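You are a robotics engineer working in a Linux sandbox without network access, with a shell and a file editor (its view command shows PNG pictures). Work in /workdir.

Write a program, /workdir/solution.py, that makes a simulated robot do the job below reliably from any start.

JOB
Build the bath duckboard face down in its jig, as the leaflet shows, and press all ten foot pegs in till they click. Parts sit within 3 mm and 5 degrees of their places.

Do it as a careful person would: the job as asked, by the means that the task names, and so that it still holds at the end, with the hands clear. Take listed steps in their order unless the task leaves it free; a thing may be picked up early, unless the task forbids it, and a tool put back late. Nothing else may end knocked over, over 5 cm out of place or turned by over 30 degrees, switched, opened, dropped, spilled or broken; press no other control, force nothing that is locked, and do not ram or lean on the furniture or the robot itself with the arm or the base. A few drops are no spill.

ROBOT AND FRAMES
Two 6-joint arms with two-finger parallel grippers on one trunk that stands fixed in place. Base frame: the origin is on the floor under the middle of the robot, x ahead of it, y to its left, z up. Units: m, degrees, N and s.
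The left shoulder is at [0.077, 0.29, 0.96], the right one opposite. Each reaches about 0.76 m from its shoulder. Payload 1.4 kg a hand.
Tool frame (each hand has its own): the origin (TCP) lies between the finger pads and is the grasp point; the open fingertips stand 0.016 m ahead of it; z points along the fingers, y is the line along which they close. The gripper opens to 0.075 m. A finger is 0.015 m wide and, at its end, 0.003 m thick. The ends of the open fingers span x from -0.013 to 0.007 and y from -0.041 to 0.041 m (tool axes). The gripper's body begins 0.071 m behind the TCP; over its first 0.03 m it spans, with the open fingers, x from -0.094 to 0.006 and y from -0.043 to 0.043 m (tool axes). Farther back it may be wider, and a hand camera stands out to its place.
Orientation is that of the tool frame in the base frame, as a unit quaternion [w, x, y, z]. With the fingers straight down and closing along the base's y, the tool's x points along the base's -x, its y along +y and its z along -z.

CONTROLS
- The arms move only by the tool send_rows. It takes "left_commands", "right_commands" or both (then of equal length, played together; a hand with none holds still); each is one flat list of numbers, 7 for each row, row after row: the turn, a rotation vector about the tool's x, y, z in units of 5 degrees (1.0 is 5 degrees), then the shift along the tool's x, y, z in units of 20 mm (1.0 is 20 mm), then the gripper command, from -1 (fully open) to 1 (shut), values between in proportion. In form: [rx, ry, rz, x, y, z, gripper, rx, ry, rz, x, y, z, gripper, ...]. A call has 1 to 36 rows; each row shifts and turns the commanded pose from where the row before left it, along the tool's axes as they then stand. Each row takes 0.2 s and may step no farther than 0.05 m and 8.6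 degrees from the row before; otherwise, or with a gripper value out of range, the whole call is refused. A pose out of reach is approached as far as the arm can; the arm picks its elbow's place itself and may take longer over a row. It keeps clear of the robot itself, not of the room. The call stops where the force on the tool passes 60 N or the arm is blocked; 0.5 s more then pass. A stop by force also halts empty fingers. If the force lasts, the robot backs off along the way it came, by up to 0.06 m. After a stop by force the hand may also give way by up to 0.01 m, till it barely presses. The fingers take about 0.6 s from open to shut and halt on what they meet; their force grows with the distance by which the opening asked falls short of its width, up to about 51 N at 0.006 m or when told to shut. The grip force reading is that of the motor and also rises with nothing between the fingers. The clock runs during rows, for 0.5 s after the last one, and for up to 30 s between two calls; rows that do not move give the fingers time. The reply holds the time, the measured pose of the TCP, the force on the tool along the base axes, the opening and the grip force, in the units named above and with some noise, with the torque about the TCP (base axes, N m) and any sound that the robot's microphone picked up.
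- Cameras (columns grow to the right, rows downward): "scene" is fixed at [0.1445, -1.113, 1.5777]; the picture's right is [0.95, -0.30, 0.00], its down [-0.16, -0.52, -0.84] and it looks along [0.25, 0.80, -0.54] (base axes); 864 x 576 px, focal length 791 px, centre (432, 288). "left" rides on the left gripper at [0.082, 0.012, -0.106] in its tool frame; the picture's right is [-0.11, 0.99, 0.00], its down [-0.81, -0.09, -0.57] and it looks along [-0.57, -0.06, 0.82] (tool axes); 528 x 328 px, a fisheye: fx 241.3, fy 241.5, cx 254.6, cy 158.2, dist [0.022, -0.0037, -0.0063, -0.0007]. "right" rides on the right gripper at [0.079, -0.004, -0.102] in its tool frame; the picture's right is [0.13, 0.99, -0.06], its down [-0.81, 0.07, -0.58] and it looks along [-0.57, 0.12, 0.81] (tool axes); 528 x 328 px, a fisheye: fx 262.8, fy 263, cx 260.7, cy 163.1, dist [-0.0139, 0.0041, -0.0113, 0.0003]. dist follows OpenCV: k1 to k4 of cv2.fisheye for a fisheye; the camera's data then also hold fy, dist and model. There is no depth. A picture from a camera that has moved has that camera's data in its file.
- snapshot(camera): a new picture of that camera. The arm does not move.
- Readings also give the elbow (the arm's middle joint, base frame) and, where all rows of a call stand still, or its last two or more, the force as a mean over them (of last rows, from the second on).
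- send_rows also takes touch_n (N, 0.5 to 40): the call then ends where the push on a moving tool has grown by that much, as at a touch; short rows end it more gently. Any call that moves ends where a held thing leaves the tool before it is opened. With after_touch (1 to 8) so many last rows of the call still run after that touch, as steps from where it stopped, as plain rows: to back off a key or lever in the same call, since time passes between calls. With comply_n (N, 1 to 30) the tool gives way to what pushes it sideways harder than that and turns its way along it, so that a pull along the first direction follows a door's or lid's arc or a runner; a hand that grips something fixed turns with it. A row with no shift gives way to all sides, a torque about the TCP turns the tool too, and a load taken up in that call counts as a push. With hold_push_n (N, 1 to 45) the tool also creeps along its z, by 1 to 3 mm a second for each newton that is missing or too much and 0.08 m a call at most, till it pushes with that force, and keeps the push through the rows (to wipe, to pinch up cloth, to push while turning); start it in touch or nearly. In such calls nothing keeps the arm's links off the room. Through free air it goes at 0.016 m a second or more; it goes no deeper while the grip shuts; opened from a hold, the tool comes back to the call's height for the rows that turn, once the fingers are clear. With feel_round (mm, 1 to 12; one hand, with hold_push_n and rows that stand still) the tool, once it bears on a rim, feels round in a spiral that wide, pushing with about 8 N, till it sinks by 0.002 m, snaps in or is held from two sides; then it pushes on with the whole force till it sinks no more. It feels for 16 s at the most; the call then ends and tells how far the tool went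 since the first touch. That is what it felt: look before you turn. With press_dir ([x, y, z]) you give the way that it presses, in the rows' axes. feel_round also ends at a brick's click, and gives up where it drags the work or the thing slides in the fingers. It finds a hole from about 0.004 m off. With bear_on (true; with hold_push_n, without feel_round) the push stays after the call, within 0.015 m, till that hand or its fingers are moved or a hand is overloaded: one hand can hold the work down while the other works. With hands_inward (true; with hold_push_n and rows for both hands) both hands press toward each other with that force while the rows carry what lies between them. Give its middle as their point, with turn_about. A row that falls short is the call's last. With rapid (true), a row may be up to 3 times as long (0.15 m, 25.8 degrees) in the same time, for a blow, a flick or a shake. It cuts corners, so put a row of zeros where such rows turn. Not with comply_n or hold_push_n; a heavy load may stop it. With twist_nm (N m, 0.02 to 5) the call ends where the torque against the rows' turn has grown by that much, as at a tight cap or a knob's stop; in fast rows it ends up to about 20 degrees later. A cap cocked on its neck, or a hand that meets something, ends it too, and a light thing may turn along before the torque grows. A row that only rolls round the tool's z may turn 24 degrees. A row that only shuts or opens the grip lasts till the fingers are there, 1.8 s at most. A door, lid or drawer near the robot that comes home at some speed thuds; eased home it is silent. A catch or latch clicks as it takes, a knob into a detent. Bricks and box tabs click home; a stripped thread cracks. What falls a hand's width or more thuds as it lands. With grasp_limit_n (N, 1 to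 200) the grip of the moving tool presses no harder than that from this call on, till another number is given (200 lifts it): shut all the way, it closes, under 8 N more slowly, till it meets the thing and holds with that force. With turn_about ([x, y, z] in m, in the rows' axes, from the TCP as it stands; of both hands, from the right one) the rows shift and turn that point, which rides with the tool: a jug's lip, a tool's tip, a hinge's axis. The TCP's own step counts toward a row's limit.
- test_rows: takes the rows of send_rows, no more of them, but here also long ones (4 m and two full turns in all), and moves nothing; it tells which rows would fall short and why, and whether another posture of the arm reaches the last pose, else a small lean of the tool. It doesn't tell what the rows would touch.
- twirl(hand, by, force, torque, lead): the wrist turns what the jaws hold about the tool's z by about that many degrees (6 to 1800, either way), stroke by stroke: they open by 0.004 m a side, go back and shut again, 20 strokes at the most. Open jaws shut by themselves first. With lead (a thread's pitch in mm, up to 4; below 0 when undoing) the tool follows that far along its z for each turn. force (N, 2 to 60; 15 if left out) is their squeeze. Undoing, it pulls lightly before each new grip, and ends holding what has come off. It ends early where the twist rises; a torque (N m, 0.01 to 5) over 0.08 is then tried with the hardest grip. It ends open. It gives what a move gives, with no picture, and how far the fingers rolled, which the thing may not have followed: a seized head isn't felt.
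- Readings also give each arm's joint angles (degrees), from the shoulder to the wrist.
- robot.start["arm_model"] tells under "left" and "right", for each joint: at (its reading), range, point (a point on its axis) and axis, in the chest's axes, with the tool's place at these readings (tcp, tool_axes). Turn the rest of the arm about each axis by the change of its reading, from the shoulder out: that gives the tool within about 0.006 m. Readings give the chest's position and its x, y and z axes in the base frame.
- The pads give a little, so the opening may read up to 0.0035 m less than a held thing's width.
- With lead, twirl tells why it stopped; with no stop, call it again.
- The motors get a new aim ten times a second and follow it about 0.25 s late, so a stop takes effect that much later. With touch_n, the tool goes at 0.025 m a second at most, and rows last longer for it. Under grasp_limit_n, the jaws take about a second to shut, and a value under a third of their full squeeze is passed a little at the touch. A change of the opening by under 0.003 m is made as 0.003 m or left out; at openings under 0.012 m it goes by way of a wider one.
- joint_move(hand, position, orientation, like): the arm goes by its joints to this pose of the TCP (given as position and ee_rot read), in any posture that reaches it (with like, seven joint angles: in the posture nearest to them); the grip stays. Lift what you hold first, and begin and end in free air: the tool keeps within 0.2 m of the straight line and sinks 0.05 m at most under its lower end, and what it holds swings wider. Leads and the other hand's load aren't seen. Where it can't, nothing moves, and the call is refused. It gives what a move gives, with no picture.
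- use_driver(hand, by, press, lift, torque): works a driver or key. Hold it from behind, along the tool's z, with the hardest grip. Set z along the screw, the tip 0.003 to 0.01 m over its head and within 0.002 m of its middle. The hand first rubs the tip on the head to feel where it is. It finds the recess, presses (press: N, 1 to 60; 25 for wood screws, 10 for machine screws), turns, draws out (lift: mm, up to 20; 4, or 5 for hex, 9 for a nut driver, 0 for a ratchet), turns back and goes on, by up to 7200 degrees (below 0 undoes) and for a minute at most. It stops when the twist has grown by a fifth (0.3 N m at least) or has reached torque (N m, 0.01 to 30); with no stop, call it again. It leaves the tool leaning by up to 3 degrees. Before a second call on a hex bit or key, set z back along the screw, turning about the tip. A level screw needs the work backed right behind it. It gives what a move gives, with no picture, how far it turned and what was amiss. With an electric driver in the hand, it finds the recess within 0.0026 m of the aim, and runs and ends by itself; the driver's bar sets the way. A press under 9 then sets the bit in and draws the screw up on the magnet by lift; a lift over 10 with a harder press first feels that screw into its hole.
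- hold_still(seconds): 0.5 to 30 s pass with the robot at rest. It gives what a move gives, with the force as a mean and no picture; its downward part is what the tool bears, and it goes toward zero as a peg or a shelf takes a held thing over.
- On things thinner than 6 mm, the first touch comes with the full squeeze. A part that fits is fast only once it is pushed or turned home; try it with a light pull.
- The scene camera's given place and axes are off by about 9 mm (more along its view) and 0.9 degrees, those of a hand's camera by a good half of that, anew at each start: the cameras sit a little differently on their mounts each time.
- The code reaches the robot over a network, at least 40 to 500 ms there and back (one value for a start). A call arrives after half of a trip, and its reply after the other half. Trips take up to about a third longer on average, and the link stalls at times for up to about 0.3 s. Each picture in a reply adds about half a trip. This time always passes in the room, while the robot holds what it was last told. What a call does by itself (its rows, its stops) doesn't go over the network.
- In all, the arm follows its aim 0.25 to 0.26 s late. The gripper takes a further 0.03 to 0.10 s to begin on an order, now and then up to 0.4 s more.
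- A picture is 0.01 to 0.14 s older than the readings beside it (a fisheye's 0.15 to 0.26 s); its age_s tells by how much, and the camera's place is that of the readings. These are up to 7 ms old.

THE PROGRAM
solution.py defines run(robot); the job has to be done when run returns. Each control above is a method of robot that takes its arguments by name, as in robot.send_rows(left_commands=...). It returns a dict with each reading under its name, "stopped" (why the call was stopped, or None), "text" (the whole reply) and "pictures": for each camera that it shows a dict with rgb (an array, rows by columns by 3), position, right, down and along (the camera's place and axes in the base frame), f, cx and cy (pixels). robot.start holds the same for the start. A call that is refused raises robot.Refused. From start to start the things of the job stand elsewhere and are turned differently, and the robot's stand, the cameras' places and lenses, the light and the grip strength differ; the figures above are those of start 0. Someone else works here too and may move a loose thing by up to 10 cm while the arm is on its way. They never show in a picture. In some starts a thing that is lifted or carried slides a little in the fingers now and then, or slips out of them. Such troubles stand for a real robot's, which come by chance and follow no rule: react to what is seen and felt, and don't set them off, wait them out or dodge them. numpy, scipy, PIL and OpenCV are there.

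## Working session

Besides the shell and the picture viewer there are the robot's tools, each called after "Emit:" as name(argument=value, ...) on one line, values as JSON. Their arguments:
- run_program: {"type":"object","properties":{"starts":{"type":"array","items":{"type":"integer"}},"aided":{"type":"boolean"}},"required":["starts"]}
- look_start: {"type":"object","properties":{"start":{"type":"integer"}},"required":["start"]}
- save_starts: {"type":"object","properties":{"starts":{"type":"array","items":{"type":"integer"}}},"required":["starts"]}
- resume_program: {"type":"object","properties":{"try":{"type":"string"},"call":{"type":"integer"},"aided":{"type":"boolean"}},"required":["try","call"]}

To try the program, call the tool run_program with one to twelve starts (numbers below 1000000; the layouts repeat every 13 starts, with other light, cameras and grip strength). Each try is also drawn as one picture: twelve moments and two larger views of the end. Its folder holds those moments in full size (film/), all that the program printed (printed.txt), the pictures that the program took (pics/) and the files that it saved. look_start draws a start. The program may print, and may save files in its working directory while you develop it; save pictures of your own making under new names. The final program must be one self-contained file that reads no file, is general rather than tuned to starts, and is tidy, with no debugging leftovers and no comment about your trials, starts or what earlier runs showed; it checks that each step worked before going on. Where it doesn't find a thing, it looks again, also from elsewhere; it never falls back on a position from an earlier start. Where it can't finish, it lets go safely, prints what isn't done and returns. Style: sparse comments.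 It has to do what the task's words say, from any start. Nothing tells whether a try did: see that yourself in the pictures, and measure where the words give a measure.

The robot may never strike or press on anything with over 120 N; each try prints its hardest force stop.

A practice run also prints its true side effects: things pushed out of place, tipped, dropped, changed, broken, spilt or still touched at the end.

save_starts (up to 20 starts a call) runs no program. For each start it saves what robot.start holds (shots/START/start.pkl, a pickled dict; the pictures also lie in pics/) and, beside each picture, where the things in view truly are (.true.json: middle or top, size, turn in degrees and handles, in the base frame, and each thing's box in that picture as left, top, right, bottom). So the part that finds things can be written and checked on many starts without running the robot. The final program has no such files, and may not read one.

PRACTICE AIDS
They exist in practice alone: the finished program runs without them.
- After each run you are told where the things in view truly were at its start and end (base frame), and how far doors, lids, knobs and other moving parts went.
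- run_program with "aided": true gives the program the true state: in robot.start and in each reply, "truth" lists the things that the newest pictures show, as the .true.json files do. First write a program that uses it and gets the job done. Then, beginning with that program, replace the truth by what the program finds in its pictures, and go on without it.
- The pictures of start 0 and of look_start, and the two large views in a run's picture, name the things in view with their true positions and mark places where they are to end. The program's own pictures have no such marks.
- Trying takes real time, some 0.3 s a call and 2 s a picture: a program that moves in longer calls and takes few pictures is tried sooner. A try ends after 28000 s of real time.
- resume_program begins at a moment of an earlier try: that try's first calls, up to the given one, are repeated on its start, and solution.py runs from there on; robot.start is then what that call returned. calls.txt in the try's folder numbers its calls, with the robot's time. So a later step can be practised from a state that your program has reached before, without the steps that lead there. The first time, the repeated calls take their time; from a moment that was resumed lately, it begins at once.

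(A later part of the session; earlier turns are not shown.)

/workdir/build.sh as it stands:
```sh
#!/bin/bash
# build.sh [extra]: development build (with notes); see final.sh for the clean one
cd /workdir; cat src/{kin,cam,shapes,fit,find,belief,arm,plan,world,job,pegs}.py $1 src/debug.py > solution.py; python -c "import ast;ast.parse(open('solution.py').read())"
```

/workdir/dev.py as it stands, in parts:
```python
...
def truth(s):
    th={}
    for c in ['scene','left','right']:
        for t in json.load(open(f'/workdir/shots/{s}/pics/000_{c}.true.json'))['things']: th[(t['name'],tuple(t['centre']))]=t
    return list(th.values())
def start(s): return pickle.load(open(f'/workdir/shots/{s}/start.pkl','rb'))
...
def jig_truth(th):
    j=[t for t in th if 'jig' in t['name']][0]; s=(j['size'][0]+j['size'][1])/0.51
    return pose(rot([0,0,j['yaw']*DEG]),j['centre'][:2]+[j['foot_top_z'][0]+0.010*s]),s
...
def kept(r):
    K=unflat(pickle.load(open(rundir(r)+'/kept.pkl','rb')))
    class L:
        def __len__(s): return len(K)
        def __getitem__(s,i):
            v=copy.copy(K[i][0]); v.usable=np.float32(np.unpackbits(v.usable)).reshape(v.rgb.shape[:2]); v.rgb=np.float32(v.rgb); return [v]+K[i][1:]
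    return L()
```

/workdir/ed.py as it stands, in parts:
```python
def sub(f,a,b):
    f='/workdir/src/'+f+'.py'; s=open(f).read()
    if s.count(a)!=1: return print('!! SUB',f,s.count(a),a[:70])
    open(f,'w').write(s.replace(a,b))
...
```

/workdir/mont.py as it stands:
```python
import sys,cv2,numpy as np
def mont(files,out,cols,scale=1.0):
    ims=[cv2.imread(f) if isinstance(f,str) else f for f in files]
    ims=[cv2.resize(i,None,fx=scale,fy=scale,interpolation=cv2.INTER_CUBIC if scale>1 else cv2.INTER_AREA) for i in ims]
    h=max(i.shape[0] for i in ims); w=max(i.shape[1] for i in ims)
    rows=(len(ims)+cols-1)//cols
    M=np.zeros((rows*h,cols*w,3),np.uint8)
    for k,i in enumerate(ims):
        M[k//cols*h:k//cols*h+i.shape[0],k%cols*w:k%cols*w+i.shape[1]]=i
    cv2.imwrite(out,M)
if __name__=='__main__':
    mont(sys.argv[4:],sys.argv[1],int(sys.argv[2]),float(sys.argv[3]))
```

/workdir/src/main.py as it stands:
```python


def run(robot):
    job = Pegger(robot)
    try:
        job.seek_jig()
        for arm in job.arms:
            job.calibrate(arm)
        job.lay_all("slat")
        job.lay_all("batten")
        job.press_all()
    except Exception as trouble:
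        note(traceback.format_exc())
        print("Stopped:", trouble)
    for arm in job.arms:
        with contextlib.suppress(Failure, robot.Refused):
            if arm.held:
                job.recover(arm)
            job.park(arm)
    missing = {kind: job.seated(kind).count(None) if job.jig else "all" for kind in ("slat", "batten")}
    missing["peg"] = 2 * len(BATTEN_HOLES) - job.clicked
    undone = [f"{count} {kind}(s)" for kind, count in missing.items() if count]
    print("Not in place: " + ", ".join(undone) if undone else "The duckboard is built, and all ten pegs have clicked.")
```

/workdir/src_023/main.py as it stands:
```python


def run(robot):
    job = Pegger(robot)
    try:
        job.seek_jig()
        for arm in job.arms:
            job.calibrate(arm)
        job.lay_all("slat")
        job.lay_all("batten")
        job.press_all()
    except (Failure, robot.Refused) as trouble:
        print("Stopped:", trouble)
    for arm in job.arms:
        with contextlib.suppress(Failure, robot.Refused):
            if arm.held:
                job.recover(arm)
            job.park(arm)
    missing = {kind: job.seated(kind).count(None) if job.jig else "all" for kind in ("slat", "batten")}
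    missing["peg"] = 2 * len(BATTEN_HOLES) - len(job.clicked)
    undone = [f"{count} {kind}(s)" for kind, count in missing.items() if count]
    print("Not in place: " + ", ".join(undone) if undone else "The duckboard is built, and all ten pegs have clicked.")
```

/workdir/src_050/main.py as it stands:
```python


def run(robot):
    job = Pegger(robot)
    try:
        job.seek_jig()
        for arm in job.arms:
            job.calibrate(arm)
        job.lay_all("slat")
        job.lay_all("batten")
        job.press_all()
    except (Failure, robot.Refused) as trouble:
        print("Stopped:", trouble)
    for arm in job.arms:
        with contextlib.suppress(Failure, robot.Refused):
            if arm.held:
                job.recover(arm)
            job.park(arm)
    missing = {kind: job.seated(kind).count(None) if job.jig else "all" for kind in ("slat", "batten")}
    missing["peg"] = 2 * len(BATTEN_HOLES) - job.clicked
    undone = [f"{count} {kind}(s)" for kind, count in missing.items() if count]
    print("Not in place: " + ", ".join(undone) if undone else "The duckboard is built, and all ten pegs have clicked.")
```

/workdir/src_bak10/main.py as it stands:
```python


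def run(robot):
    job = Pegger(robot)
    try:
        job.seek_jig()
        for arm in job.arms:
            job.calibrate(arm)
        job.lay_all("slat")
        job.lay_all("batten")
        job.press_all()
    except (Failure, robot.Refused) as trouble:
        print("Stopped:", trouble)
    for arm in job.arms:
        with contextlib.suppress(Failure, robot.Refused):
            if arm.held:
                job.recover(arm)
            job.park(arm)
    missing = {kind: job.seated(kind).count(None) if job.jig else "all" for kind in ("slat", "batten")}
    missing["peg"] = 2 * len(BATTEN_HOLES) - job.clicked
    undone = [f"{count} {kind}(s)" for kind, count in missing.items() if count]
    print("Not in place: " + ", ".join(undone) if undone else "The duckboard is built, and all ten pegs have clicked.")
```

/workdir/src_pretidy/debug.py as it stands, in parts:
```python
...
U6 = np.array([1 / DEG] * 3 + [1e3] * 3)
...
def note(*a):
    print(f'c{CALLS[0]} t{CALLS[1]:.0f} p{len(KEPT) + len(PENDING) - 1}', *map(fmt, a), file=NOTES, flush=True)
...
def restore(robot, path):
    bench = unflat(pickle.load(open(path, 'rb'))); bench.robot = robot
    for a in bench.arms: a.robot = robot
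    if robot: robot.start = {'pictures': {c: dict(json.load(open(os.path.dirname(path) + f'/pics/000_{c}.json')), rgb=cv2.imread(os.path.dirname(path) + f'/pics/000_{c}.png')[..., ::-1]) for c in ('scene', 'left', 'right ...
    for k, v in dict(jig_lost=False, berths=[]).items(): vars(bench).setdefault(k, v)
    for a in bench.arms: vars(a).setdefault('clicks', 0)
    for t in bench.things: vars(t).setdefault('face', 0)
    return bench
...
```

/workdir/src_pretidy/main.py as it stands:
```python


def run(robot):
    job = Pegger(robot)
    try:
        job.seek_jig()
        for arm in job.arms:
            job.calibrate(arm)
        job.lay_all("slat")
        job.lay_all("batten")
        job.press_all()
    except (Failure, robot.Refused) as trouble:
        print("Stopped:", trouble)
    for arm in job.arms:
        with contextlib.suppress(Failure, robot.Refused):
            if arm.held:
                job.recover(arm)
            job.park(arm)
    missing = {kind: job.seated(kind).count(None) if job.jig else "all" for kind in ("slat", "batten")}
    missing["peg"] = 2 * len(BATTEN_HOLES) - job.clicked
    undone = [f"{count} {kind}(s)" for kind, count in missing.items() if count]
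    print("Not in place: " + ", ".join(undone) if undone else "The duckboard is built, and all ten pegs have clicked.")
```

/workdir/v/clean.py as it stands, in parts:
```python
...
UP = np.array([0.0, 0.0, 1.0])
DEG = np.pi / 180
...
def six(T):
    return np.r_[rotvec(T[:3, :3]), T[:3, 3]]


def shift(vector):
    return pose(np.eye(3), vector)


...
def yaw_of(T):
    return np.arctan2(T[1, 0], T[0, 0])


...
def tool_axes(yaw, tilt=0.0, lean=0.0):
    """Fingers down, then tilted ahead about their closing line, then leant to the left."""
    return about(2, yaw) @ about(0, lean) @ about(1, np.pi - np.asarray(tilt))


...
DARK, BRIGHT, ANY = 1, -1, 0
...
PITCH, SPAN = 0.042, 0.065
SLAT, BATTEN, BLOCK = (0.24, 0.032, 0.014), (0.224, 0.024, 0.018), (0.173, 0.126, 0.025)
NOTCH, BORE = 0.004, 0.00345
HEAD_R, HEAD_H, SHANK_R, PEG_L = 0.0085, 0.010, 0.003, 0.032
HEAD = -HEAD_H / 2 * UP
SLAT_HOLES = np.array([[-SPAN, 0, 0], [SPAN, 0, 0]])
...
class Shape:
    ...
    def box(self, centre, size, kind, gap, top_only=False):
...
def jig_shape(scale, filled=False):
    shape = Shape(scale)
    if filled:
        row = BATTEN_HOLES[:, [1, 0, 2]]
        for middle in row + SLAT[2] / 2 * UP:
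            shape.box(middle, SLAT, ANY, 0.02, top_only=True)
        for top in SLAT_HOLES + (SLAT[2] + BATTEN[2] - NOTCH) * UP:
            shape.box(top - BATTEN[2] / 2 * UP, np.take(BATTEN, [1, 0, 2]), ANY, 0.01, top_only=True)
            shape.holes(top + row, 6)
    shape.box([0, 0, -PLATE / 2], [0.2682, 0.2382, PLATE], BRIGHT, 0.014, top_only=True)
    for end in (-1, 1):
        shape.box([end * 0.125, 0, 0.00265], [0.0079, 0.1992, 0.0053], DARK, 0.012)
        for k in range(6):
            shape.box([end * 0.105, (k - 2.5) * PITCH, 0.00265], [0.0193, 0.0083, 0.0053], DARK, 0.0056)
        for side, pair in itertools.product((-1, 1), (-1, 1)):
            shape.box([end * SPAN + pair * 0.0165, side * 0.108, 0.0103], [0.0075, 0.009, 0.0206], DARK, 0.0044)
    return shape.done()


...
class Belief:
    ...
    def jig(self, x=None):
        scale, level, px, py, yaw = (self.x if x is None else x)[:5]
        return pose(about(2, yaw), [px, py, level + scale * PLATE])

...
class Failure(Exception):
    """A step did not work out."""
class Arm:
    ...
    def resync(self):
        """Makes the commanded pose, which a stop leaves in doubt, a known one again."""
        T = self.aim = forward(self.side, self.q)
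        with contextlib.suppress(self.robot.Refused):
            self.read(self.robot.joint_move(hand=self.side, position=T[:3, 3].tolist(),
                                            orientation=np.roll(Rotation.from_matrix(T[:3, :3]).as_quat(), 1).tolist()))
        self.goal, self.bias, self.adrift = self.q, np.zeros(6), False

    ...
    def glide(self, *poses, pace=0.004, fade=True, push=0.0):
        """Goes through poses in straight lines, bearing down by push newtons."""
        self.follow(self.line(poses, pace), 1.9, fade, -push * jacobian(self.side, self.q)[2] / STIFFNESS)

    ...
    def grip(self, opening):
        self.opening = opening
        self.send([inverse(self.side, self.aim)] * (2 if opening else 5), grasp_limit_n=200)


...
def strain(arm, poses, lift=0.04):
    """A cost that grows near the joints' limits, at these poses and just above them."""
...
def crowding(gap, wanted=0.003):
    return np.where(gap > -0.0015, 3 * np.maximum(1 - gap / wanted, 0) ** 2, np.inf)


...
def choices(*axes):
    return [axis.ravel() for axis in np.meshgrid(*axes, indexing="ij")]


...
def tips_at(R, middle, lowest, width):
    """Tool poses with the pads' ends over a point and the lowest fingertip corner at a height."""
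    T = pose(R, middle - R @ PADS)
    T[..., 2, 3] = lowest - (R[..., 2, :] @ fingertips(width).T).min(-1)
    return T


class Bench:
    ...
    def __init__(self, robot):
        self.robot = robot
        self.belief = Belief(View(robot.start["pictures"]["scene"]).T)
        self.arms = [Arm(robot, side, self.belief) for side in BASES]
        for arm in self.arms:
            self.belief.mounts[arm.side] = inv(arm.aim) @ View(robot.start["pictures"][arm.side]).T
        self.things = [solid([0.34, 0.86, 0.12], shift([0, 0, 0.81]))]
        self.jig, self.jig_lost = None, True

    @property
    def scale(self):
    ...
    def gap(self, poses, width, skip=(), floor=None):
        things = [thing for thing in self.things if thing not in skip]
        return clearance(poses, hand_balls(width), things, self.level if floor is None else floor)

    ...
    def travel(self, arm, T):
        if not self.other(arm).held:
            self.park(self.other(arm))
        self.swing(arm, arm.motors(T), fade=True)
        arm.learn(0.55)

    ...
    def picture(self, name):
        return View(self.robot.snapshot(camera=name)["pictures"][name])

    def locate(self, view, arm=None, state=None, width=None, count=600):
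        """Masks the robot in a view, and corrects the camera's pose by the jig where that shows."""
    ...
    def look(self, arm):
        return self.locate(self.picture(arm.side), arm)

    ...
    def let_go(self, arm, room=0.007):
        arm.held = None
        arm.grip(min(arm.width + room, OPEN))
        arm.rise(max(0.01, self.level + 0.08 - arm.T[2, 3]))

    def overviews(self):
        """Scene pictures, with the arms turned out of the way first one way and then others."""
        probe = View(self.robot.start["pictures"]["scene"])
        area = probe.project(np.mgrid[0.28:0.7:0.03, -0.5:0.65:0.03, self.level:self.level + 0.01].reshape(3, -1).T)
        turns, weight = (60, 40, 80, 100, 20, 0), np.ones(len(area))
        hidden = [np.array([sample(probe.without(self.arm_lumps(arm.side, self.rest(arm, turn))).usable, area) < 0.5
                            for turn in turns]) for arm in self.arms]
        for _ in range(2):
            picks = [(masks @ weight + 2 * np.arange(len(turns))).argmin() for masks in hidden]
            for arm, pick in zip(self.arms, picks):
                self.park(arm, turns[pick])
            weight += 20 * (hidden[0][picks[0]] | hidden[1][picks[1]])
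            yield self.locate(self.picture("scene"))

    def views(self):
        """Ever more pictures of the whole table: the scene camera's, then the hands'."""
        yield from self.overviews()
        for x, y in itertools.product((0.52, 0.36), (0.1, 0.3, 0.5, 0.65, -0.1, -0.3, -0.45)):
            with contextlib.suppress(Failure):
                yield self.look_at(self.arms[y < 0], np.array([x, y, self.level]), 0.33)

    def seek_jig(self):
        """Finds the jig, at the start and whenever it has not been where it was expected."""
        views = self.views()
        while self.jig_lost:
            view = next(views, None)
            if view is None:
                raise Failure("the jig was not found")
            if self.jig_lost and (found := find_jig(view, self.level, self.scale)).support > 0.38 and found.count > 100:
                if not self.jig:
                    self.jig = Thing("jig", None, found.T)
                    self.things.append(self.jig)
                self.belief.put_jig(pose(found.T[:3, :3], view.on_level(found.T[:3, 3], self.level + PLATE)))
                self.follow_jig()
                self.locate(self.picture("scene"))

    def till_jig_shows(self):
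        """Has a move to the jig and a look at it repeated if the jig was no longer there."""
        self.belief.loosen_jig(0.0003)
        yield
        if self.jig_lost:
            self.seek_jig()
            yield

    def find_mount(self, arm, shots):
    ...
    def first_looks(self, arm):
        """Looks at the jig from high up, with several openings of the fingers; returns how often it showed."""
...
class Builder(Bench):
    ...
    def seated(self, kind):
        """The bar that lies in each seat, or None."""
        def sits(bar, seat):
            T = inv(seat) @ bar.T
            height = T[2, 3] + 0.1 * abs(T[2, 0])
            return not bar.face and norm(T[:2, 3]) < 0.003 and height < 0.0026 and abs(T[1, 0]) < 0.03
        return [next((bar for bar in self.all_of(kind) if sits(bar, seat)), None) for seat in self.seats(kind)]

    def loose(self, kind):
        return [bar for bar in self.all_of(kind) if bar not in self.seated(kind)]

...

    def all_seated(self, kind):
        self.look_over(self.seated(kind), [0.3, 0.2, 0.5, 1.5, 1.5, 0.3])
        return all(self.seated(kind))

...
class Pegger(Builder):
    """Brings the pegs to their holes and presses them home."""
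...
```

```bash
cd /workdir && grep -E 'found peg|HOP|FAILED|laid' runs/051_start168/notes.txt | cut -c1-150 | tail -42; cat show.py
```

```text
c198 t629 p66 found peg L [394.1 -390.5 747.1] [0.85 -0.52 -0.01] 0.97 58
c198 t629 p66 found peg L [513.5 -327.3 745.4] [-0.95 0.29 -0.04] 0.98 50
c198 t629 p66 found peg U [344.8 -274.4 770.5] [-0.01 0.00 -1.00] 1.00 36
c198 t629 p66 found peg U [333.9 -317.8 770.5] [-0.01 -0.00 -1.00] 1.00 36
c198 t629 p66 found peg U [387.4 -284.9 770.6] [-0.01 0.01 -1.00] 1.00 36
c198 t629 p66 found peg U [398.3 -241.4 770.5] [-0.01 0.01 -1.00] 1.00 36
c198 t629 p66 found peg U [376.5 -328.4 770.5] [-0.01 -0.01 -1.00] 1.00 36
c198 t629 p66 found peg U [355.4 -230.7 770.5] [-0.01 0.01 -1.00] 1.00 36
c200 t634 p67 found peg L [509.7 -365.7 745.4] [0.97 0.25 0.07] 1.00 58
c200 t634 p67 found peg L [446.6 -414.8 744.9] [-0.32 0.95 -0.04] 0.95 53
c202 t640 p68 found peg L [393.9 -391.9 745.2] [0.87 -0.49 -0.01] 0.95 55
c204 t647 p69 found peg L [514.4 -327.2 749.1] [-0.95 0.31 0.03] 0.89 49
c206 t652 p70 found peg L [508.8 -366.1 749.0] [0.97 0.25 0.02] 0.82 45
c208 t658 p71 found peg L [447.8 -415.6 744.8] [-0.33 0.94 0.02] 0.96 53
c208 t658 p71 HOP U [398.3 -241.5 775.5] right tilt 30.00 lean 0.00 open 32.00 5
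c226 t719 p74 HOP U [333.9 -317.8 775.5] right tilt 20.00 lean 0.00 open 32.00 9
c243 t778 p77 HOP U [344.8 -274.4 775.5] right tilt 20.00 lean 0.00 open 32.00 7
c260 t837 p80 HOP U [376.6 -328.3 775.5] right tilt 20.00 lean 0.00 open 32.00 8
c280 t902 p83 HOP L [449.5 -420.3 744.7] right tilt -33.46 lean 16.00 open 32.00 0
c286 t931 p84 FAILED the fingers did not close on the peg 0.00
c290 t941 p85 found peg L [453.6 -409.2 746.1] [-0.75 0.66 0.00] 0.90 52
c290 t941 p85 HOP U [355.4 -230.7 775.5] right tilt 25.00 lean 0.00 open 32.00 6
c308 t1004 p88 HOP U [387.5 -284.9 775.6] right tilt 30.00 lean 0.00 open 32.00 4
c333 t1082 p91 HOP L [457.4 -412.6 746.1] right tilt 30.00 lean 0.00 open 32.00 lay-by
c338 t1108 p92 FAILED the fingers did not close on the peg 0.00
c342 t1120 p93 found peg L [467.5 -412.9 745.9] [-0.94 0.34 0.01] 0.82 45
c342 t1120 p93 HOP L [519.2 -328.8 748.9] right tilt 15.00 lean 0.00 open 32.00 lay-by
c350 t1160 p94 laid [-0.41 -2.3 -1.4] [289.6 -82.6 740.4] [0.00 -1.00 0.01]
c355 t1172 p95 found peg L [287.0 -83.0 745.7] [-0.08 -1.00 -0.01] 0.95 55
c355 t1172 p95 HOP L [287.4 -78.0 745.8] right tilt -35.00 lean 0.00 open 32.00 0
c375 t1238 p98 HOP L [504.0 -367.4 748.9] right tilt 20.00 lean 0.00 open 32.00 lay-by
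c383 t1273 p99 laid [-1.2 -1.2 -1.4] [288.9 78.9 740.3] [0.26 0.97 -0.00]
c390 t1296 p100 found peg L [292.8 75.7 745.2] [0.27 0.96 -0.04] 0.91 53
c390 t1296 p100 HOP L [291.4 70.9 745.4] left tilt -35.00 lean 0.00 open 32.00 3
c409 t1361 p103 HOP L [389.6 -389.5 745.3] right tilt 20.00 lean 0.00 open 32.00 lay-by
c419 t1406 p104 laid [-3.2 -5.4 0.32] [286.7 74.5 742.1] [0.26 0.97 -0.02]
c426 t1428 p105 found peg L [288.1 75.7 745.1] [0.28 0.96 -0.01] 0.90 52
c426 t1428 p105 HOP L [286.7 70.9 745.2] left tilt -35.00 lean 0.00 open 32.00 2
c567 t1932 p157 HOP L [472.2 -414.6 745.9] right tilt 20.00 lean 0.00 open 32.00 lay-by
c575 t1968 p158 laid [-2.2 -1.6 1.7] [287.5 78.1 743.4] [-0.71 -0.71 0.01]
c582 t1990 p159 found peg L [290.5 82.2 745.9] [-0.68 -0.73 0.05] 0.87 48
c582 t1990 p159 HOP L [293.9 85.9 745.7] left tilt -35.00 lean 0.00 open 32.00 1
# show.py START|RUNDIR cols zoom [c(rop)|r(aw)|-] pic numbers...
from dev import *
K=kept(sys.argv[1]); z=float(sys.argv[3]); o=sys.argv[4]; ims=[]
for a in sys.argv[5:]:
  for i in (range(int(a.split(':')[0]),min(len(K),int(a.split(':')[1])+1)) if ':' in a else [int(a)]):
    v,th,s=K[i][:3]; im=draw(v,[] if 'r' in o else [(shape_of(k,s),T) for k,T in th],z)
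    if v.dist is None: im=cv2.resize(im,None,fx=.57,fy=.57,interpolation=cv2.INTER_AREA)
    if 'c' in o: im=im[int(80*z):int(240*z),int(165*z):int(355*z)]
    im=im.copy(); cv2.putText(im,str(i),(4,20),0,.7,(0,255,0),2); ims.append(im)
mont(ims,'v/a.png',int(sys.argv[2]))
```

```bash
cd /workdir && sed -n '/^def stance/,$p' src/find.py; cat src/fit.py
```

```text
def stance(T):
    """1 for an upright peg, 0 for a lying one and -1 for one on its head."""
    return int(T[2, 2] / 0.8)


def peg_merit(view, shape, found, things):
    """How well a fitted peg shows: its edges, an evenly dark head and a pale shank."""
    eye = view.T[:3, 3]

    def shades(points):
        hidden = [thing.shape.hides(apply(inv(thing.T), eye), apply(inv(thing.T), points), 0.0005) for thing in things]
        uv = view.project(points)
        return np.log(sample(view.rgb, uv)[(sample(view.usable, uv) > 0.99) & ~np.any(hidden, 0)].mean(1) + 10)

    if found.count < 18:
        return 0.0
    middle, way = apply(found.T, HEAD), stance(found.T)
    across = unit(np.cross(middle - eye, view.T[:3, 0]))
    circle = about(2, np.arange(12) * 30 * DEG)[:, :2, 0] @ [across, np.cross(unit(middle - eye), across)]
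    head = shades(middle + np.r_[0.0055 * circle, 0.003 * circle])
    ground = shades(middle + 0.0125 * circle + 0.02 * unit(eye - middle))
    shank = shades(apply(found.T, np.outer([-0.028, -0.024, -0.02], UP) * shape.scale))
    if len(head) < 12 or len(ground) < 5:
        return 0.0
    dark = np.percentile(head, 60 + 25 * way)
    pale = 1.0 if way > 0 else np.median(shank) - dark if len(shank) else 0.0
    contrast = np.percentile(ground, 80) - dark + 0.6 * (way == 0)
    return found.support * min(pale / 0.45, contrast / 0.35, 1) - 0.1 * (way < 0)


def things_near(things, point, reach):
    return [thing for thing in things if thing.shape.distance(apply(inv(thing.T), point)) < reach]


def usual_pegs(view, s, level, things, mouths):
    """Guesses, with spreads, at pegs that stand in a hole or at the block, lie about or stand on their heads."""
    for mouth in mouths:
        yield shift(mouth + (HEAD_H + 0.007) * UP), [3, 3, 0.1, 1.2, 1.2, 5]
    for point, yaw in pale_shanks(view, level + 0.008):
        for middle in resting(view, point, s * HEAD_R, things, level - MAT / 3):
            for way in (yaw, yaw + np.pi):
                yield lying(middle - 0.016 * s * heading(way), way, s), [8, 6, 0.1, 3, 3, 3]
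    blocks = [thing for thing in things if thing.kind == "block"]
    for top in round_heads(view, level + 0.004 + s * (PEG_L - HEAD_H / 2)) - s * HEAD:
        if any(block.shape.distance(apply(inv(block.T), top) * [1, 1, 0]) < 0.008 for block in blocks):
            yield shift(top), [2, 2, 0.1, 3, 3, 1]
    for point in round_heads(view, level + 0.01):
        for middle in resting(view, point, s * HEAD_H / 2, things, level - MAT / 3):
            yield pose(about(0, np.pi), middle + s * HEAD), [2, 2, 0.1, 3, 3, 3]


def leaning_pegs(view, s, level, things):
    """Guesses at pegs that have fallen on the slats or battens with their tips down."""
    ring = about(2, np.arange(16) * np.pi / 8)[:, 0]
    bars = [thing for thing in things if thing.kind in ("slat", "batten")]
    for point in round_heads(view, level + 0.04):
        for head in resting(view, point, s * HEAD_R, bars, level)[1:]:
            inside, outside = (np.log(sample(view.rgb, view.project(head + radius * ring)).mean(1) + 10)
                               for radius in (0.0062, 0.014))
            if np.ptp(inside) < 0.82 * (np.percentile(outside, 70) - inside.mean()):
                for T in (lying(head, yaw * DEG, s, 60 * DEG) for yaw in range(0, 360, 30)):
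                    if not any(things_near(things, apply(T, k * HEAD), -0.001) for k in (1, 3, 5)):
                        yield T, [8, 8, 0.1, 2, 2, 2]


def find_pegs(view, shape, guesses, things, known):
    """The fits of those guesses that the view bears out and that are no known peg."""
    def new(T):
        return 0.19 < T[0, 3] < 0.77 and not any(same_peg(view, other.T, T) for other in known + kept)

    rated, kept = [], []
    for T, spread in guesses:
        near = things_near(things, T[:3, 3], 0.08)
        if new(T) and peg_merit(view, shape, fit(view, shape, T, spread, near, (4, 3, 2)), near) > 0.4:
            found = search(view, shape, T, spread, near, 200)
            rated.append(found._replace(support=peg_merit(view, shape, found, near),
                                        information=found.information + inv(covariance(spread))))
    for found in sorted(rated, key=lambda found: -found.support * merit(found)):
        if found.support > np.interp(norm((found.T - view.T)[:3, 3]), [0.22, 0.36], [0.63, 0.75]) and new(found.T):
            kept.append(found)
    return kept


def same_peg(view, first, second):
    """Whether two poses of a peg cover each other in a view."""
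    a, b = (view.on_level(apply(T, [HEAD] if stance(T) else [HEAD, 4 * HEAD]), first[2, 3]) for T in (first, second))
    return norm(a[0] - b[0]) < 0.012 or norm(a[:, None] - b, axis=2).min() < 0.005


Fit = collections.namedtuple("Fit", "T step information support count")


def merit(found):
    return found.count * found.support


def trace(view, shape, T, others=()):
    """The edge samples that a view should show: points, pixels, outward normals and kinds."""
    eye = view.T[:3, 3]
    point, tangent, outward, kind = shape.outline(apply(inv(T), eye))
    uv, ahead, beside = view.project(apply(T, np.stack([point, point + 1e-4 * tangent, point + 1e-4 * outward])))
    normal = unit(ahead - uv + 1e-12)[:, ::-1] * [1, -1]
    normal *= np.sign((normal * (beside - uv)).sum(1))[:, None]
    keep = sample(view.usable, uv) > 0.99
    for other in others:
        if keep.any():
            back = inv(other.T)
            keep[keep] = ~other.shape.hides(apply(back, eye), apply(back @ T, point[keep]), [0.0005, 0.0005, -0.001])
    return point[keep], uv[keep], normal[keep], kind[keep]


def edge_offsets(view, uv, normal, kind, reach):
    """How far along each normal the picture has an edge of that kind, and whether it has one."""
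    steps = np.arange(-reach - 1, reach + 1.01, 0.5)
    line = uv[:, None] + normal[:, None] * steps[:, None]
    profile = sample(view.rgb, line)
    slope, steps = profile[:, 2:] - profile[:, :-2], steps[2:-2]
    slope = np.where(kind[:, None] == ANY, np.sqrt((slope ** 2).mean(2)), kind[:, None] * slope.mean(2))
    before, here, after = slope[:, :-2], slope[:, 1:-1], slope[:, 2:]
    peak = (here >= after) & (here > before) & (here > view.faintest) & (sample(view.usable, line[:, 2:-2]) > 0.5)
    best = np.arange(len(uv)), (peak * here * np.exp(-(steps / reach) ** 2)).argmax(1)
    curve = np.minimum(before[best] - 2 * here[best] + after[best], -1e-6)
    return (steps[best[1]] + 0.25 * (before[best] - after[best]) / curve) * peak[best], peak[best]


def covariance(spread):
    spread = np.asarray(spread, float)
    return spread if spread.ndim == 2 else np.diag((spread * ([DEG] * 3 + [0.001] * 3)) ** 2)


def fit(view, shape, T, spread, others=(), reaches=(5, 4, 3, 2, 2), step=np.zeros(6)):
    """Moves a shape onto its edges in a view; spread is the doubt about T (degrees and mm, own axes)."""
    prior = inv(covariance(spread))
    for reach in reaches:
        point, uv, normal, kind = trace(view, shape, T @ nudge(step), others)
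        if len(point) < 8:
            return Fit(T, np.zeros(6), np.zeros((6, 6)), 0.0, 0)
        offset, found = edge_offsets(view, uv, normal, kind, reach)
        turned = point @ rot(step[:3]).T
        moved = view.project(apply(T, turned + step[3:] + 1e-5 * np.eye(3)[:, None]))
        slope = ((moved - uv) * normal).sum(2).T / 1e-5
        J, change = np.c_[np.cross(turned, slope), slope], np.zeros(6)
        for width in (0.6, 0.4, 0.25, 0.25):
            weight = found / (1 + ((offset - J @ change) / (width * reach)) ** 2) ** 2 / 0.7 ** 2
            information = (J.T * weight) @ J
            change = np.linalg.solve(information + prior, (J.T * weight) @ offset - prior @ step)
        step = step + change
    agree = found & (np.abs(offset - J @ change) < 0.9)
    return Fit(T @ nudge(step), step, information, agree.mean(), int(agree.sum()))


def search(view, shape, T, spread, others=(), count=1500):
    """Like fit, for a pose that may be many pixels off."""
    soft = cv2.GaussianBlur(np.log(view.rgb.mean(2) + 10), (0, 0), 1.8)
    slope = np.dstack([cv2.Sobel(soft, cv2.CV_32F, 1, 0), cv2.Sobel(soft, cv2.CV_32F, 0, 1)])
    slope *= (view.usable / (norm(slope, axis=2) + 0.4))[..., None]
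    point, _, normal, kind = trace(view, shape, T, others)
    if len(point) < 8:
        return fit(view, shape, T, spread, others)
    rng = np.random.default_rng(0)
    some = rng.permutation(len(point))[:120]
    root = np.linalg.cholesky(covariance(spread))

    def scores(steps):
        moved = point[some] @ Rotation.from_rotvec(-steps[:, :3]).as_matrix() + steps[:, None, 3:]
        match = (sample(slope, view.project(apply(T, moved))) * normal[some]).sum(2)
        return np.where(kind[some] == ANY, np.abs(match), kind[some] * match).mean(1)

    steps = 1.2 * rng.normal(size=(count, 6)) @ root.T
    fits = [fit(view, shape, T, spread, others)]
    for step in steps[np.argsort(-scores(steps))[:4]]:
        for shrink in (0.3, 0.15):
            near = step + shrink * np.r_[np.zeros((1, 6)), rng.normal(size=(150, 6))] @ root.T
            step = near[scores(near).argmax()]
        fits.append(fit(view, shape, T, spread, others, step=step))
    return max(fits, key=merit)
```

```bash
cd /workdir && grep -H MOVED runs/0{23,35,36,43,45,47,49,50,51}_*/notes.txt | grep -v ':c0 ' | cut -c1-80 | head -20; cat > t80.py <<'E'
from dev import *
for s in range(13):
    th=truth(s); T,sc=jig_truth(th)
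    print(s,T[:3,3],round(yaw_of(T)/DEG),[ (t['name'],t['centre'][:2],t['size'][:2]) for t in th if 'board' in t['name'] and 'jig' not in t['name'] or 'leaf' in t['name']])
K=kept('051_start172')
for i in (14,18,len(K)-1):
    T=[T for k,T in K[i][1] if k=='jig'][0]; print(i,T[:3,3],yaw_of(T)/DEG)
E
python t80.py; sed -n '44,52p;70,78p' runs/051_start172/calls.txt | cut -c1-100
```

```text
runs/036_start116/notes.txt:c191 t629 p66 MOVED
runs/036_start116/notes.txt:c410 t1407 p109 MOVED
runs/036_start116/notes.txt:c446 t1546 p115 MOVED
runs/043_start128/notes.txt:c266 t804 p81 MOVED
runs/047_start148/notes.txt:c293 t901 p83 MOVED
runs/047_start148/notes.txt:c295 t907 p84 MOVED
runs/047_start148/notes.txt:c296 t907 p85 MOVED
runs/047_start148/notes.txt:c299 t920 p86 MOVED
runs/047_start148/notes.txt:c301 t926 p87 MOVED
runs/047_start150/notes.txt:c259 t718 p90 MOVED
runs/047_start151/notes.txt:c434 t1359 p117 MOVED
runs/051_start172/notes.txt:c47 t167 p17 MOVED
0 [0.567  0.061  0.7617] -85 []
1 [ 0.559  -0.022   0.7504] 5 []
2 [ 0.552  -0.105   0.7546] -98 []
3 [0.531 0.046 0.755] -89 []
4 [0.484  0.167  0.7574] -84 []
5 [0.504  0.227  0.7524] -66 []
6 [0.512  0.114  0.7473] -84 []
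7 [0.534  0.099  0.7579] -95 []
8 [0.5    0.181  0.7475] -85 []
9 [0.559  0.102  0.7489] -163 []
10 [0.533  0.249  0.7537] -67 []
11 [0.513  0.11   0.7483] -90 []
12 [0.528  0.011  0.7485] -102 []
14 [0.5403 0.0433 0.7535] -89.56590175704457
18 [0.6116 0.0366 0.7536] -89.40127847996361
47 [0.6115 0.0362 0.7531] -89.4363376515199
44 161.5 s send_rows
45 161.6 s snapshot
46 167.1 s send_rows
47 167.1 s snapshot
48 174.6 s send_rows
49 174.8 s snapshot
50 176.0 s snapshot
51 183.9 s send_rows
52 188.3 s send_rows
70 250.4 s snapshot
71 258.9 s send_rows
72 260.7 s send_rows
73 260.7 s snapshot
74 268.1 s send_rows
75 268.1 s snapshot
76 276.4 s snapshot
77 283.8 s snapshot
78 291.2 s snapshot
```

```bash
cd /workdir && cp -r src src_051 && cat ed.py && cat > e9.py <<'E'
from ed import *
sub('world','''        self.jig, self.jig_lost = None, True
''','''        self.jig, self.jig_lost = None, True
        self.berth = np.eye(4)  # where the jig first stood, in its own frame
''')
sub('world','''        views = self.views()
        while self.jig_lost:''','''        views, berth = self.views(), self.jig and self.jig.T @ self.berth
        while self.jig_lost:''')
sub('world','''                self.locate(self.picture("scene"))

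    def till_jig_shows''','''                self.locate(self.picture("scene"))
        if berth is not None:
            self.berth = inv(self.jig.T) @ berth

    def till_jig_shows''')
sub('job','''    def all_seated(self, kind):''','''    def plan_slide(self, goal, width):
        """The arm that best slides the jig to a pose, and its grasp across a pair of the jig's posts."""
        x, y, yaw, tilt, low = choices([-SPAN, SPAN], [-POSTS[1], POSTS[1]], [-np.pi / 2, np.pi / 2],
                                       np.arange(-20, 41, 10) * DEG, [0.007, 0.015])
        grasps = tips_at(tool_axes(yaw, tilt), self.scale * np.c_[x, y, 0 * x], low, 0)
        costs = np.array([strain(arm, self.jig.T @ grasps) + strain(arm, goal @ grasps) for arm in self.arms])
        costs += (tilt / (30 * DEG)) ** 2 + 300 * low + crowding(self.gap(self.jig.T @ grasps, width + 0.008))
        side, best = np.unravel_index(costs.argmin(), costs.shape)
        note("slide", costs.min(), side, x[best], y[best], tilt[best] / DEG, low[best] * 1000, six(self.berth) * U6)
        if not np.isfinite(costs.min()):
            raise Failure("the jig is out of reach")
        return self.arms[side], grasps[best]

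    def slide_jig(self, goal):
        width = (2 * POSTS[0] + POST[0]) * self.scale
        arm, grasp = self.plan_slide(goal, width)
        arm.opening, target = width + 0.016, goal @ grasp
        self.travel(arm, shift(0.04 * UP) @ self.jig.T @ grasp)
        self.look(arm)
        try:
            arm.glide(shift(0.02 * UP) @ self.jig.T @ grasp, self.jig.T @ grasp)
            arm.grip(0)
            note("closed", arm.width * 1000, width * 1000)
            if abs(arm.width - width) < 0.006:
                arm.glide(target)
                note("slid", six(inv(target) @ arm.T) * U6)
                arm.glide(shift((target - arm.T)[:3, 3] * [1, 1, 0]) @ target)
                note("slid", six(inv(target) @ arm.T) * U6)
                arm.glide(arm.T, fade=False)
        finally:
            self.jig_lost = True
            self.let_go(arm, 0.016)

    def restore_jig(self):
        """Makes sure of the jig's place, and slides it back if it has been moved away."""
        self.seek_jig()
        for _ in range(2):
            if 0.025 < norm(self.berth[:2, 3]) < 0.14:
                with contextlib.suppress(Failure):
                    self.slide_jig(self.jig.T @ shift(-self.berth[2, 3] * UP) @ self.berth)
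                self.seek_jig()
                note("berth", six(self.berth) * U6)
        self.berth = np.eye(4)

    def all_seated(self, kind):''')
sub('job','''            self.seek_jig()
            if not all(self.seated(kind)) and not self.loose(kind):''','''            self.restore_jig()
            if not all(self.seated(kind)) and not self.loose(kind):''')
sub('pegs','''                return
            self.seek_jig()
''','''                return
            self.restore_jig()
''')
sub('shapes','''NOTCH, BORE = 0.004, 0.00345
''','''NOTCH, BORE = 0.004, 0.00345
POST, POSTS = (0.0075, 0.009, 0.0206), (0.0165, 0.108)  # a post's size, and its place from a batten's middle
''')
sub('shapes','''shape.box([end * SPAN + pair * 0.0165, side * 0.108, 0.0103], [0.0075, 0.009, 0.0206], DARK, 0.0044)''',
 '''shape.box([end * SPAN + pair * POSTS[0], side * POSTS[1], POST[2] / 2], POST, DARK, 0.0044)''')
sub('debug',"dict(jig_lost=False, berths=[])","dict(jig_lost=False, berth=np.eye(4))")
E
python e9.py && cat > src/x24.py <<'E'


def run(robot):
    robot.start = dict(robot.hold_still(seconds=0.5))
    robot.start["pictures"] = {c: robot.snapshot(camera=c)["pictures"][c] for c in ("scene", "left", "right")}
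    job = Pegger(robot)
    for arm in job.arms:
        arm.resync()
    job.seek_jig()
    for arm in job.arms:
        job.first_looks(arm)
    job.berth = inv(job.jig.T) @ shift([-0.071, 0.006, 0]) @ job.jig.T
    job.restore_jig()
E
./build.sh src/x24.py; python final.py /tmp/clean.py
```

```text
def sub(f,a,b):
    f='/workdir/src/'+f+'.py'; s=open(f).read()
    if s.count(a)!=1: return print('!! SUB',f,s.count(a),a[:70])
    open(f,'w').write(s.replace(a,b))
def between(f,a,b,new):
    f='/workdir/src/'+f+'.py'; s=open(f).read()
    if s.count(a)!=1 or (b and b not in s[s.index(a)+len(a):]): open('/tmp/failed_edit.txt','w').write(new); return print('!! BETWEEN (text in /tmp/failed_edit.txt)',f,s.count(a),a[:70])
    i=s.index(a); j=s.index(b,i+len(a)) if b else len(s); open(f,'w').write(s[:i]+new+s[j:])
unused set()
undefined set()
2142 lines; over 120: 0 over 130: 0
```

Emit:
resume_program(try="051_start172", call=76)

```text
start 172: the program ran to its end; ended at 414 s after 45 calls; force stops 0; side effects: none; picture: runs/052_start172/film.png
truly, at the start (base frame, m): duckboard jig middle [0.531, 0.046, 0.76], turned -89.0 degrees; cypress slat middle [0.541, 0.241, 0.752], turned 178.0 degrees; cypress slat middle [0.541, 0.295, 0.752], turned 175.0 degrees; cypress slat middle [0.554, 0.354, 0.752], turned 175.0 degrees; cypress slat middle [0.543, 0.417, 0.752], turned -7.0 degrees; cypress slat middle [0.551, 0.47, 0.752], turned 172.0 degrees; notched batten middle [0.514, -0.129, 0.754], turned 93.0 degrees; notched batten middle [0.483, -0.18, 0.754], turned -89.0 degrees; foot peg middle [0.398, -0.23, 0.764], turned 77.0 degrees; foot peg middle [0.394, -0.277, 0.764], turned -137.0 degrees; foot peg middle [0.391, -0.323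, 0.764], turned -61.0 degrees; foot peg middle [0.444, -0.234, 0.764], turned -13.0 degrees; foot peg middle [0.44, -0.28, 0.764], turned -65.0 degrees; foot peg middle [0.436, -0.327, 0.764], turned -20.0 degrees; foot peg middle [0.585, -0.232, 0.753], turned 87.0 degrees; foot peg middle [0.505, -0.367, 0.753], turned -154.0 degrees
truly, at the end (base frame, m): duckboard jig middle [0.538, 0.049, 0.76], turned -87.0 degrees; cypress slat middle [0.541, 0.241, 0.752], turned 178.0 degrees; cypress slat middle [0.541, 0.295, 0.752], turned 175.0 degrees; cypress slat middle [0.554, 0.354, 0.752], turned 175.0 degrees; cypress slat middle [0.543, 0.417, 0.752], turned -7.0 degrees; cypress slat middle [0.551, 0.47, 0.752], turned 172.0 degrees; notched batten middle [0.514, -0.129, 0.754], turned 93.0 degrees; notched batten middle [0.483, -0.18, 0.754], turned -89.0 degrees; foot peg middle [0.398, -0.23, 0.764], turned 77.0 degrees; foot peg middle [0.394, -0.277, 0.764], turned -137.0 degrees; foot peg middle [0.39, -0.323, 0.764], turned -61.0 degrees; foot peg middle [0.444, -0.234, 0.764], turned -13.0 degrees; foot peg middle [0.44, -0.28, 0.764], turned -65.0 degrees; foot peg middle [0.436, -0.327, 0.764], turned -20.0 degrees; foot peg middle [0.584, -0.232, 0.753], turned 177.0 degrees; foot peg middle [0.505, -0.366, 0.753], turned 117.0 degrees
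```

```bash
cd /workdir && tail -22 runs/052_start172/notes.txt | cut -c1-170
```

```text
c8 t280 p0   jig scene 0.96 357 [0.11 -0.07 0.00 11.5 -7.1 16.8] 0.21
c18 t313 p1 mount left [0.25 -0.30 0.55 1.2 -3.5 -1.6] [0.85 0.85 0.85 0.86]
c18 t313 p1   jig left 0.99 262 [-2.3 -0.14 1.9 -17.6 4.1 -6.3] 6.62
c18 t313 p2   jig left 0.99 225 [-0.06 -0.12 0.16 -0.54 2.0 0.85] 2.48
c18 t313 p3   jig left 0.95 191 [-0.13 0.02 -0.03 0.30 0.38 0.12] 0.84
c18 t313 p4   jig left 0.97 162 [-0.60 -0.20 -0.04 2.4 0.24 0.92] 1.15
c30 t362 p5 mount right [-0.24 -0.07 -0.36 1.2 2.7 -2.2] [0.77 0.82 0.83 0.85]
c30 t362 p5   jig right 0.96 252 [-1.5 0.68 -3.3 10.7 -12.2 -1.9] 3.11
c30 t362 p6   jig right 0.97 177 [0.04 0.21 0.16 -1.6 -0.10 -0.39] 0.83
c30 t362 p7   jig right 0.91 201 [-0.06 -0.01 -0.03 1.5 -0.30 0.01] 1.39
c30 t362 p8   jig right 0.92 227 [-0.04 -0.09 -0.08 1.2 0.24 -0.40] 0.50
c30 t362 p9 slide 2.21 0 -0.07 -0.11 10.00 7.00 [0.00 0.00 -0.00 -6.8 -70.9 0.00]
c35 t383 p9   jig left 0.81 181 [-0.06 -0.11 -0.18 0.94 -1.4 -0.56] 0.81
c37 t390 p10 closed 40.60 40.18
c38 t396 p10 slid [0.00 -5.4 -1.4 -23.1 -1.9 2.7]
c39 t400 p10 slid [0.02 -5.1 -1.8 -0.20 -0.07 -1.5]
c42 t406 p10 MOVED
c44 t412 p10   jig scene 0.12 46 [0.03 -0.04 0.00 0.11 0.10 -0.18] 0.37
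c44 t412 p10   slack scene 0.42 157 [-0.01 -0.03 2.1 -12.5 18.8 1.7] 16.33
c45 t412 p11   jig scene 0.94 350 [0.01 -0.01 0.00 0.21 -0.08 0.35] 0.01
c45 t412 p12 berth [0.00 0.00 -2.1 3.2 -6.8 -0.35]
c45 t412 p12 real 125.50 cpu 4.81
```

View /workdir/runs/052_start172/film.png

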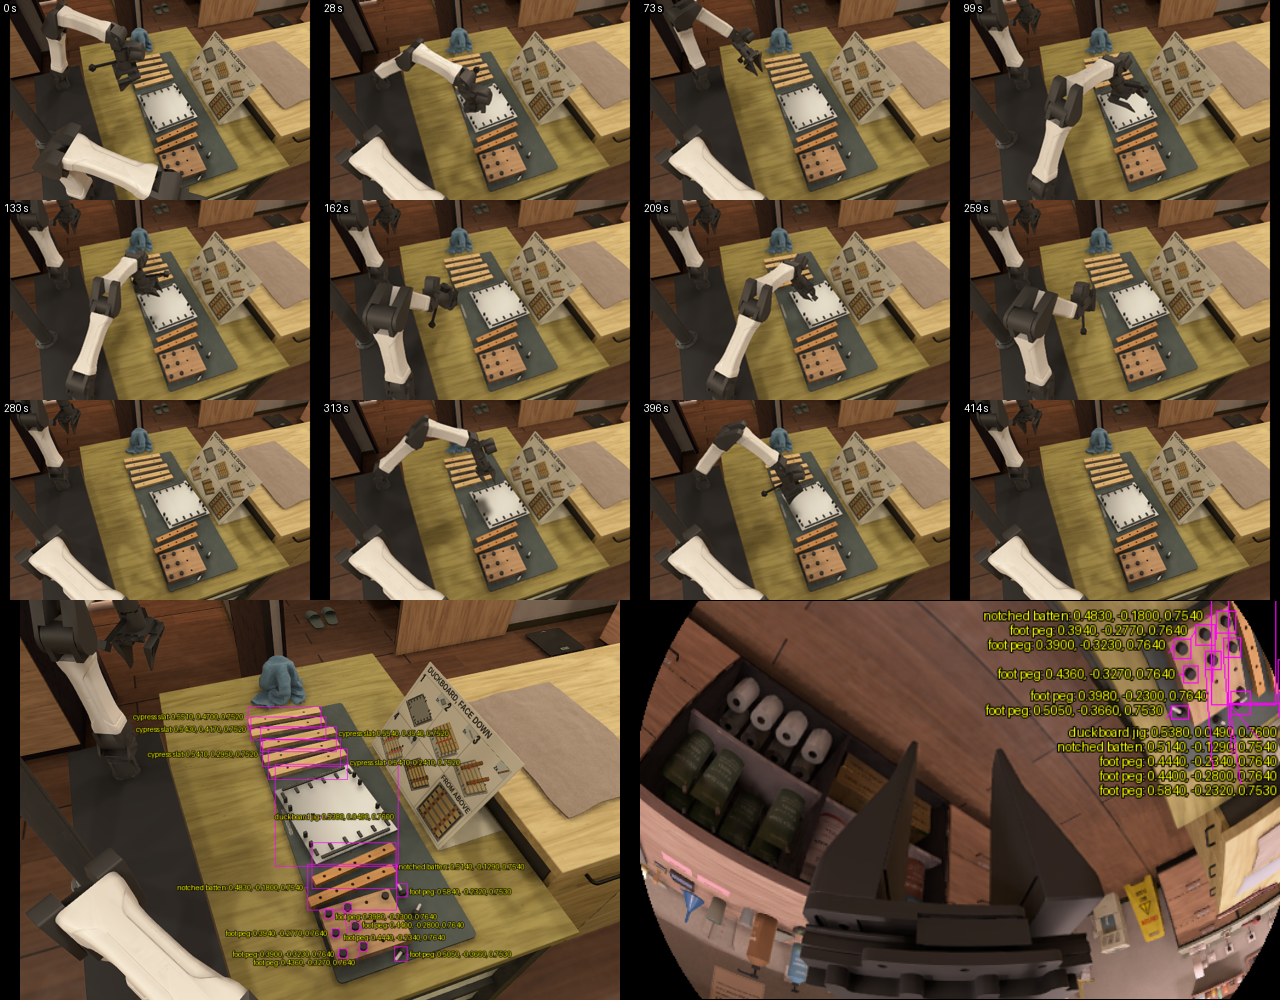

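```bash
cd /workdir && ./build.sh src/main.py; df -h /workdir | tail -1
```

```text
/dev/vda        252G   12G   70G  15% /
```

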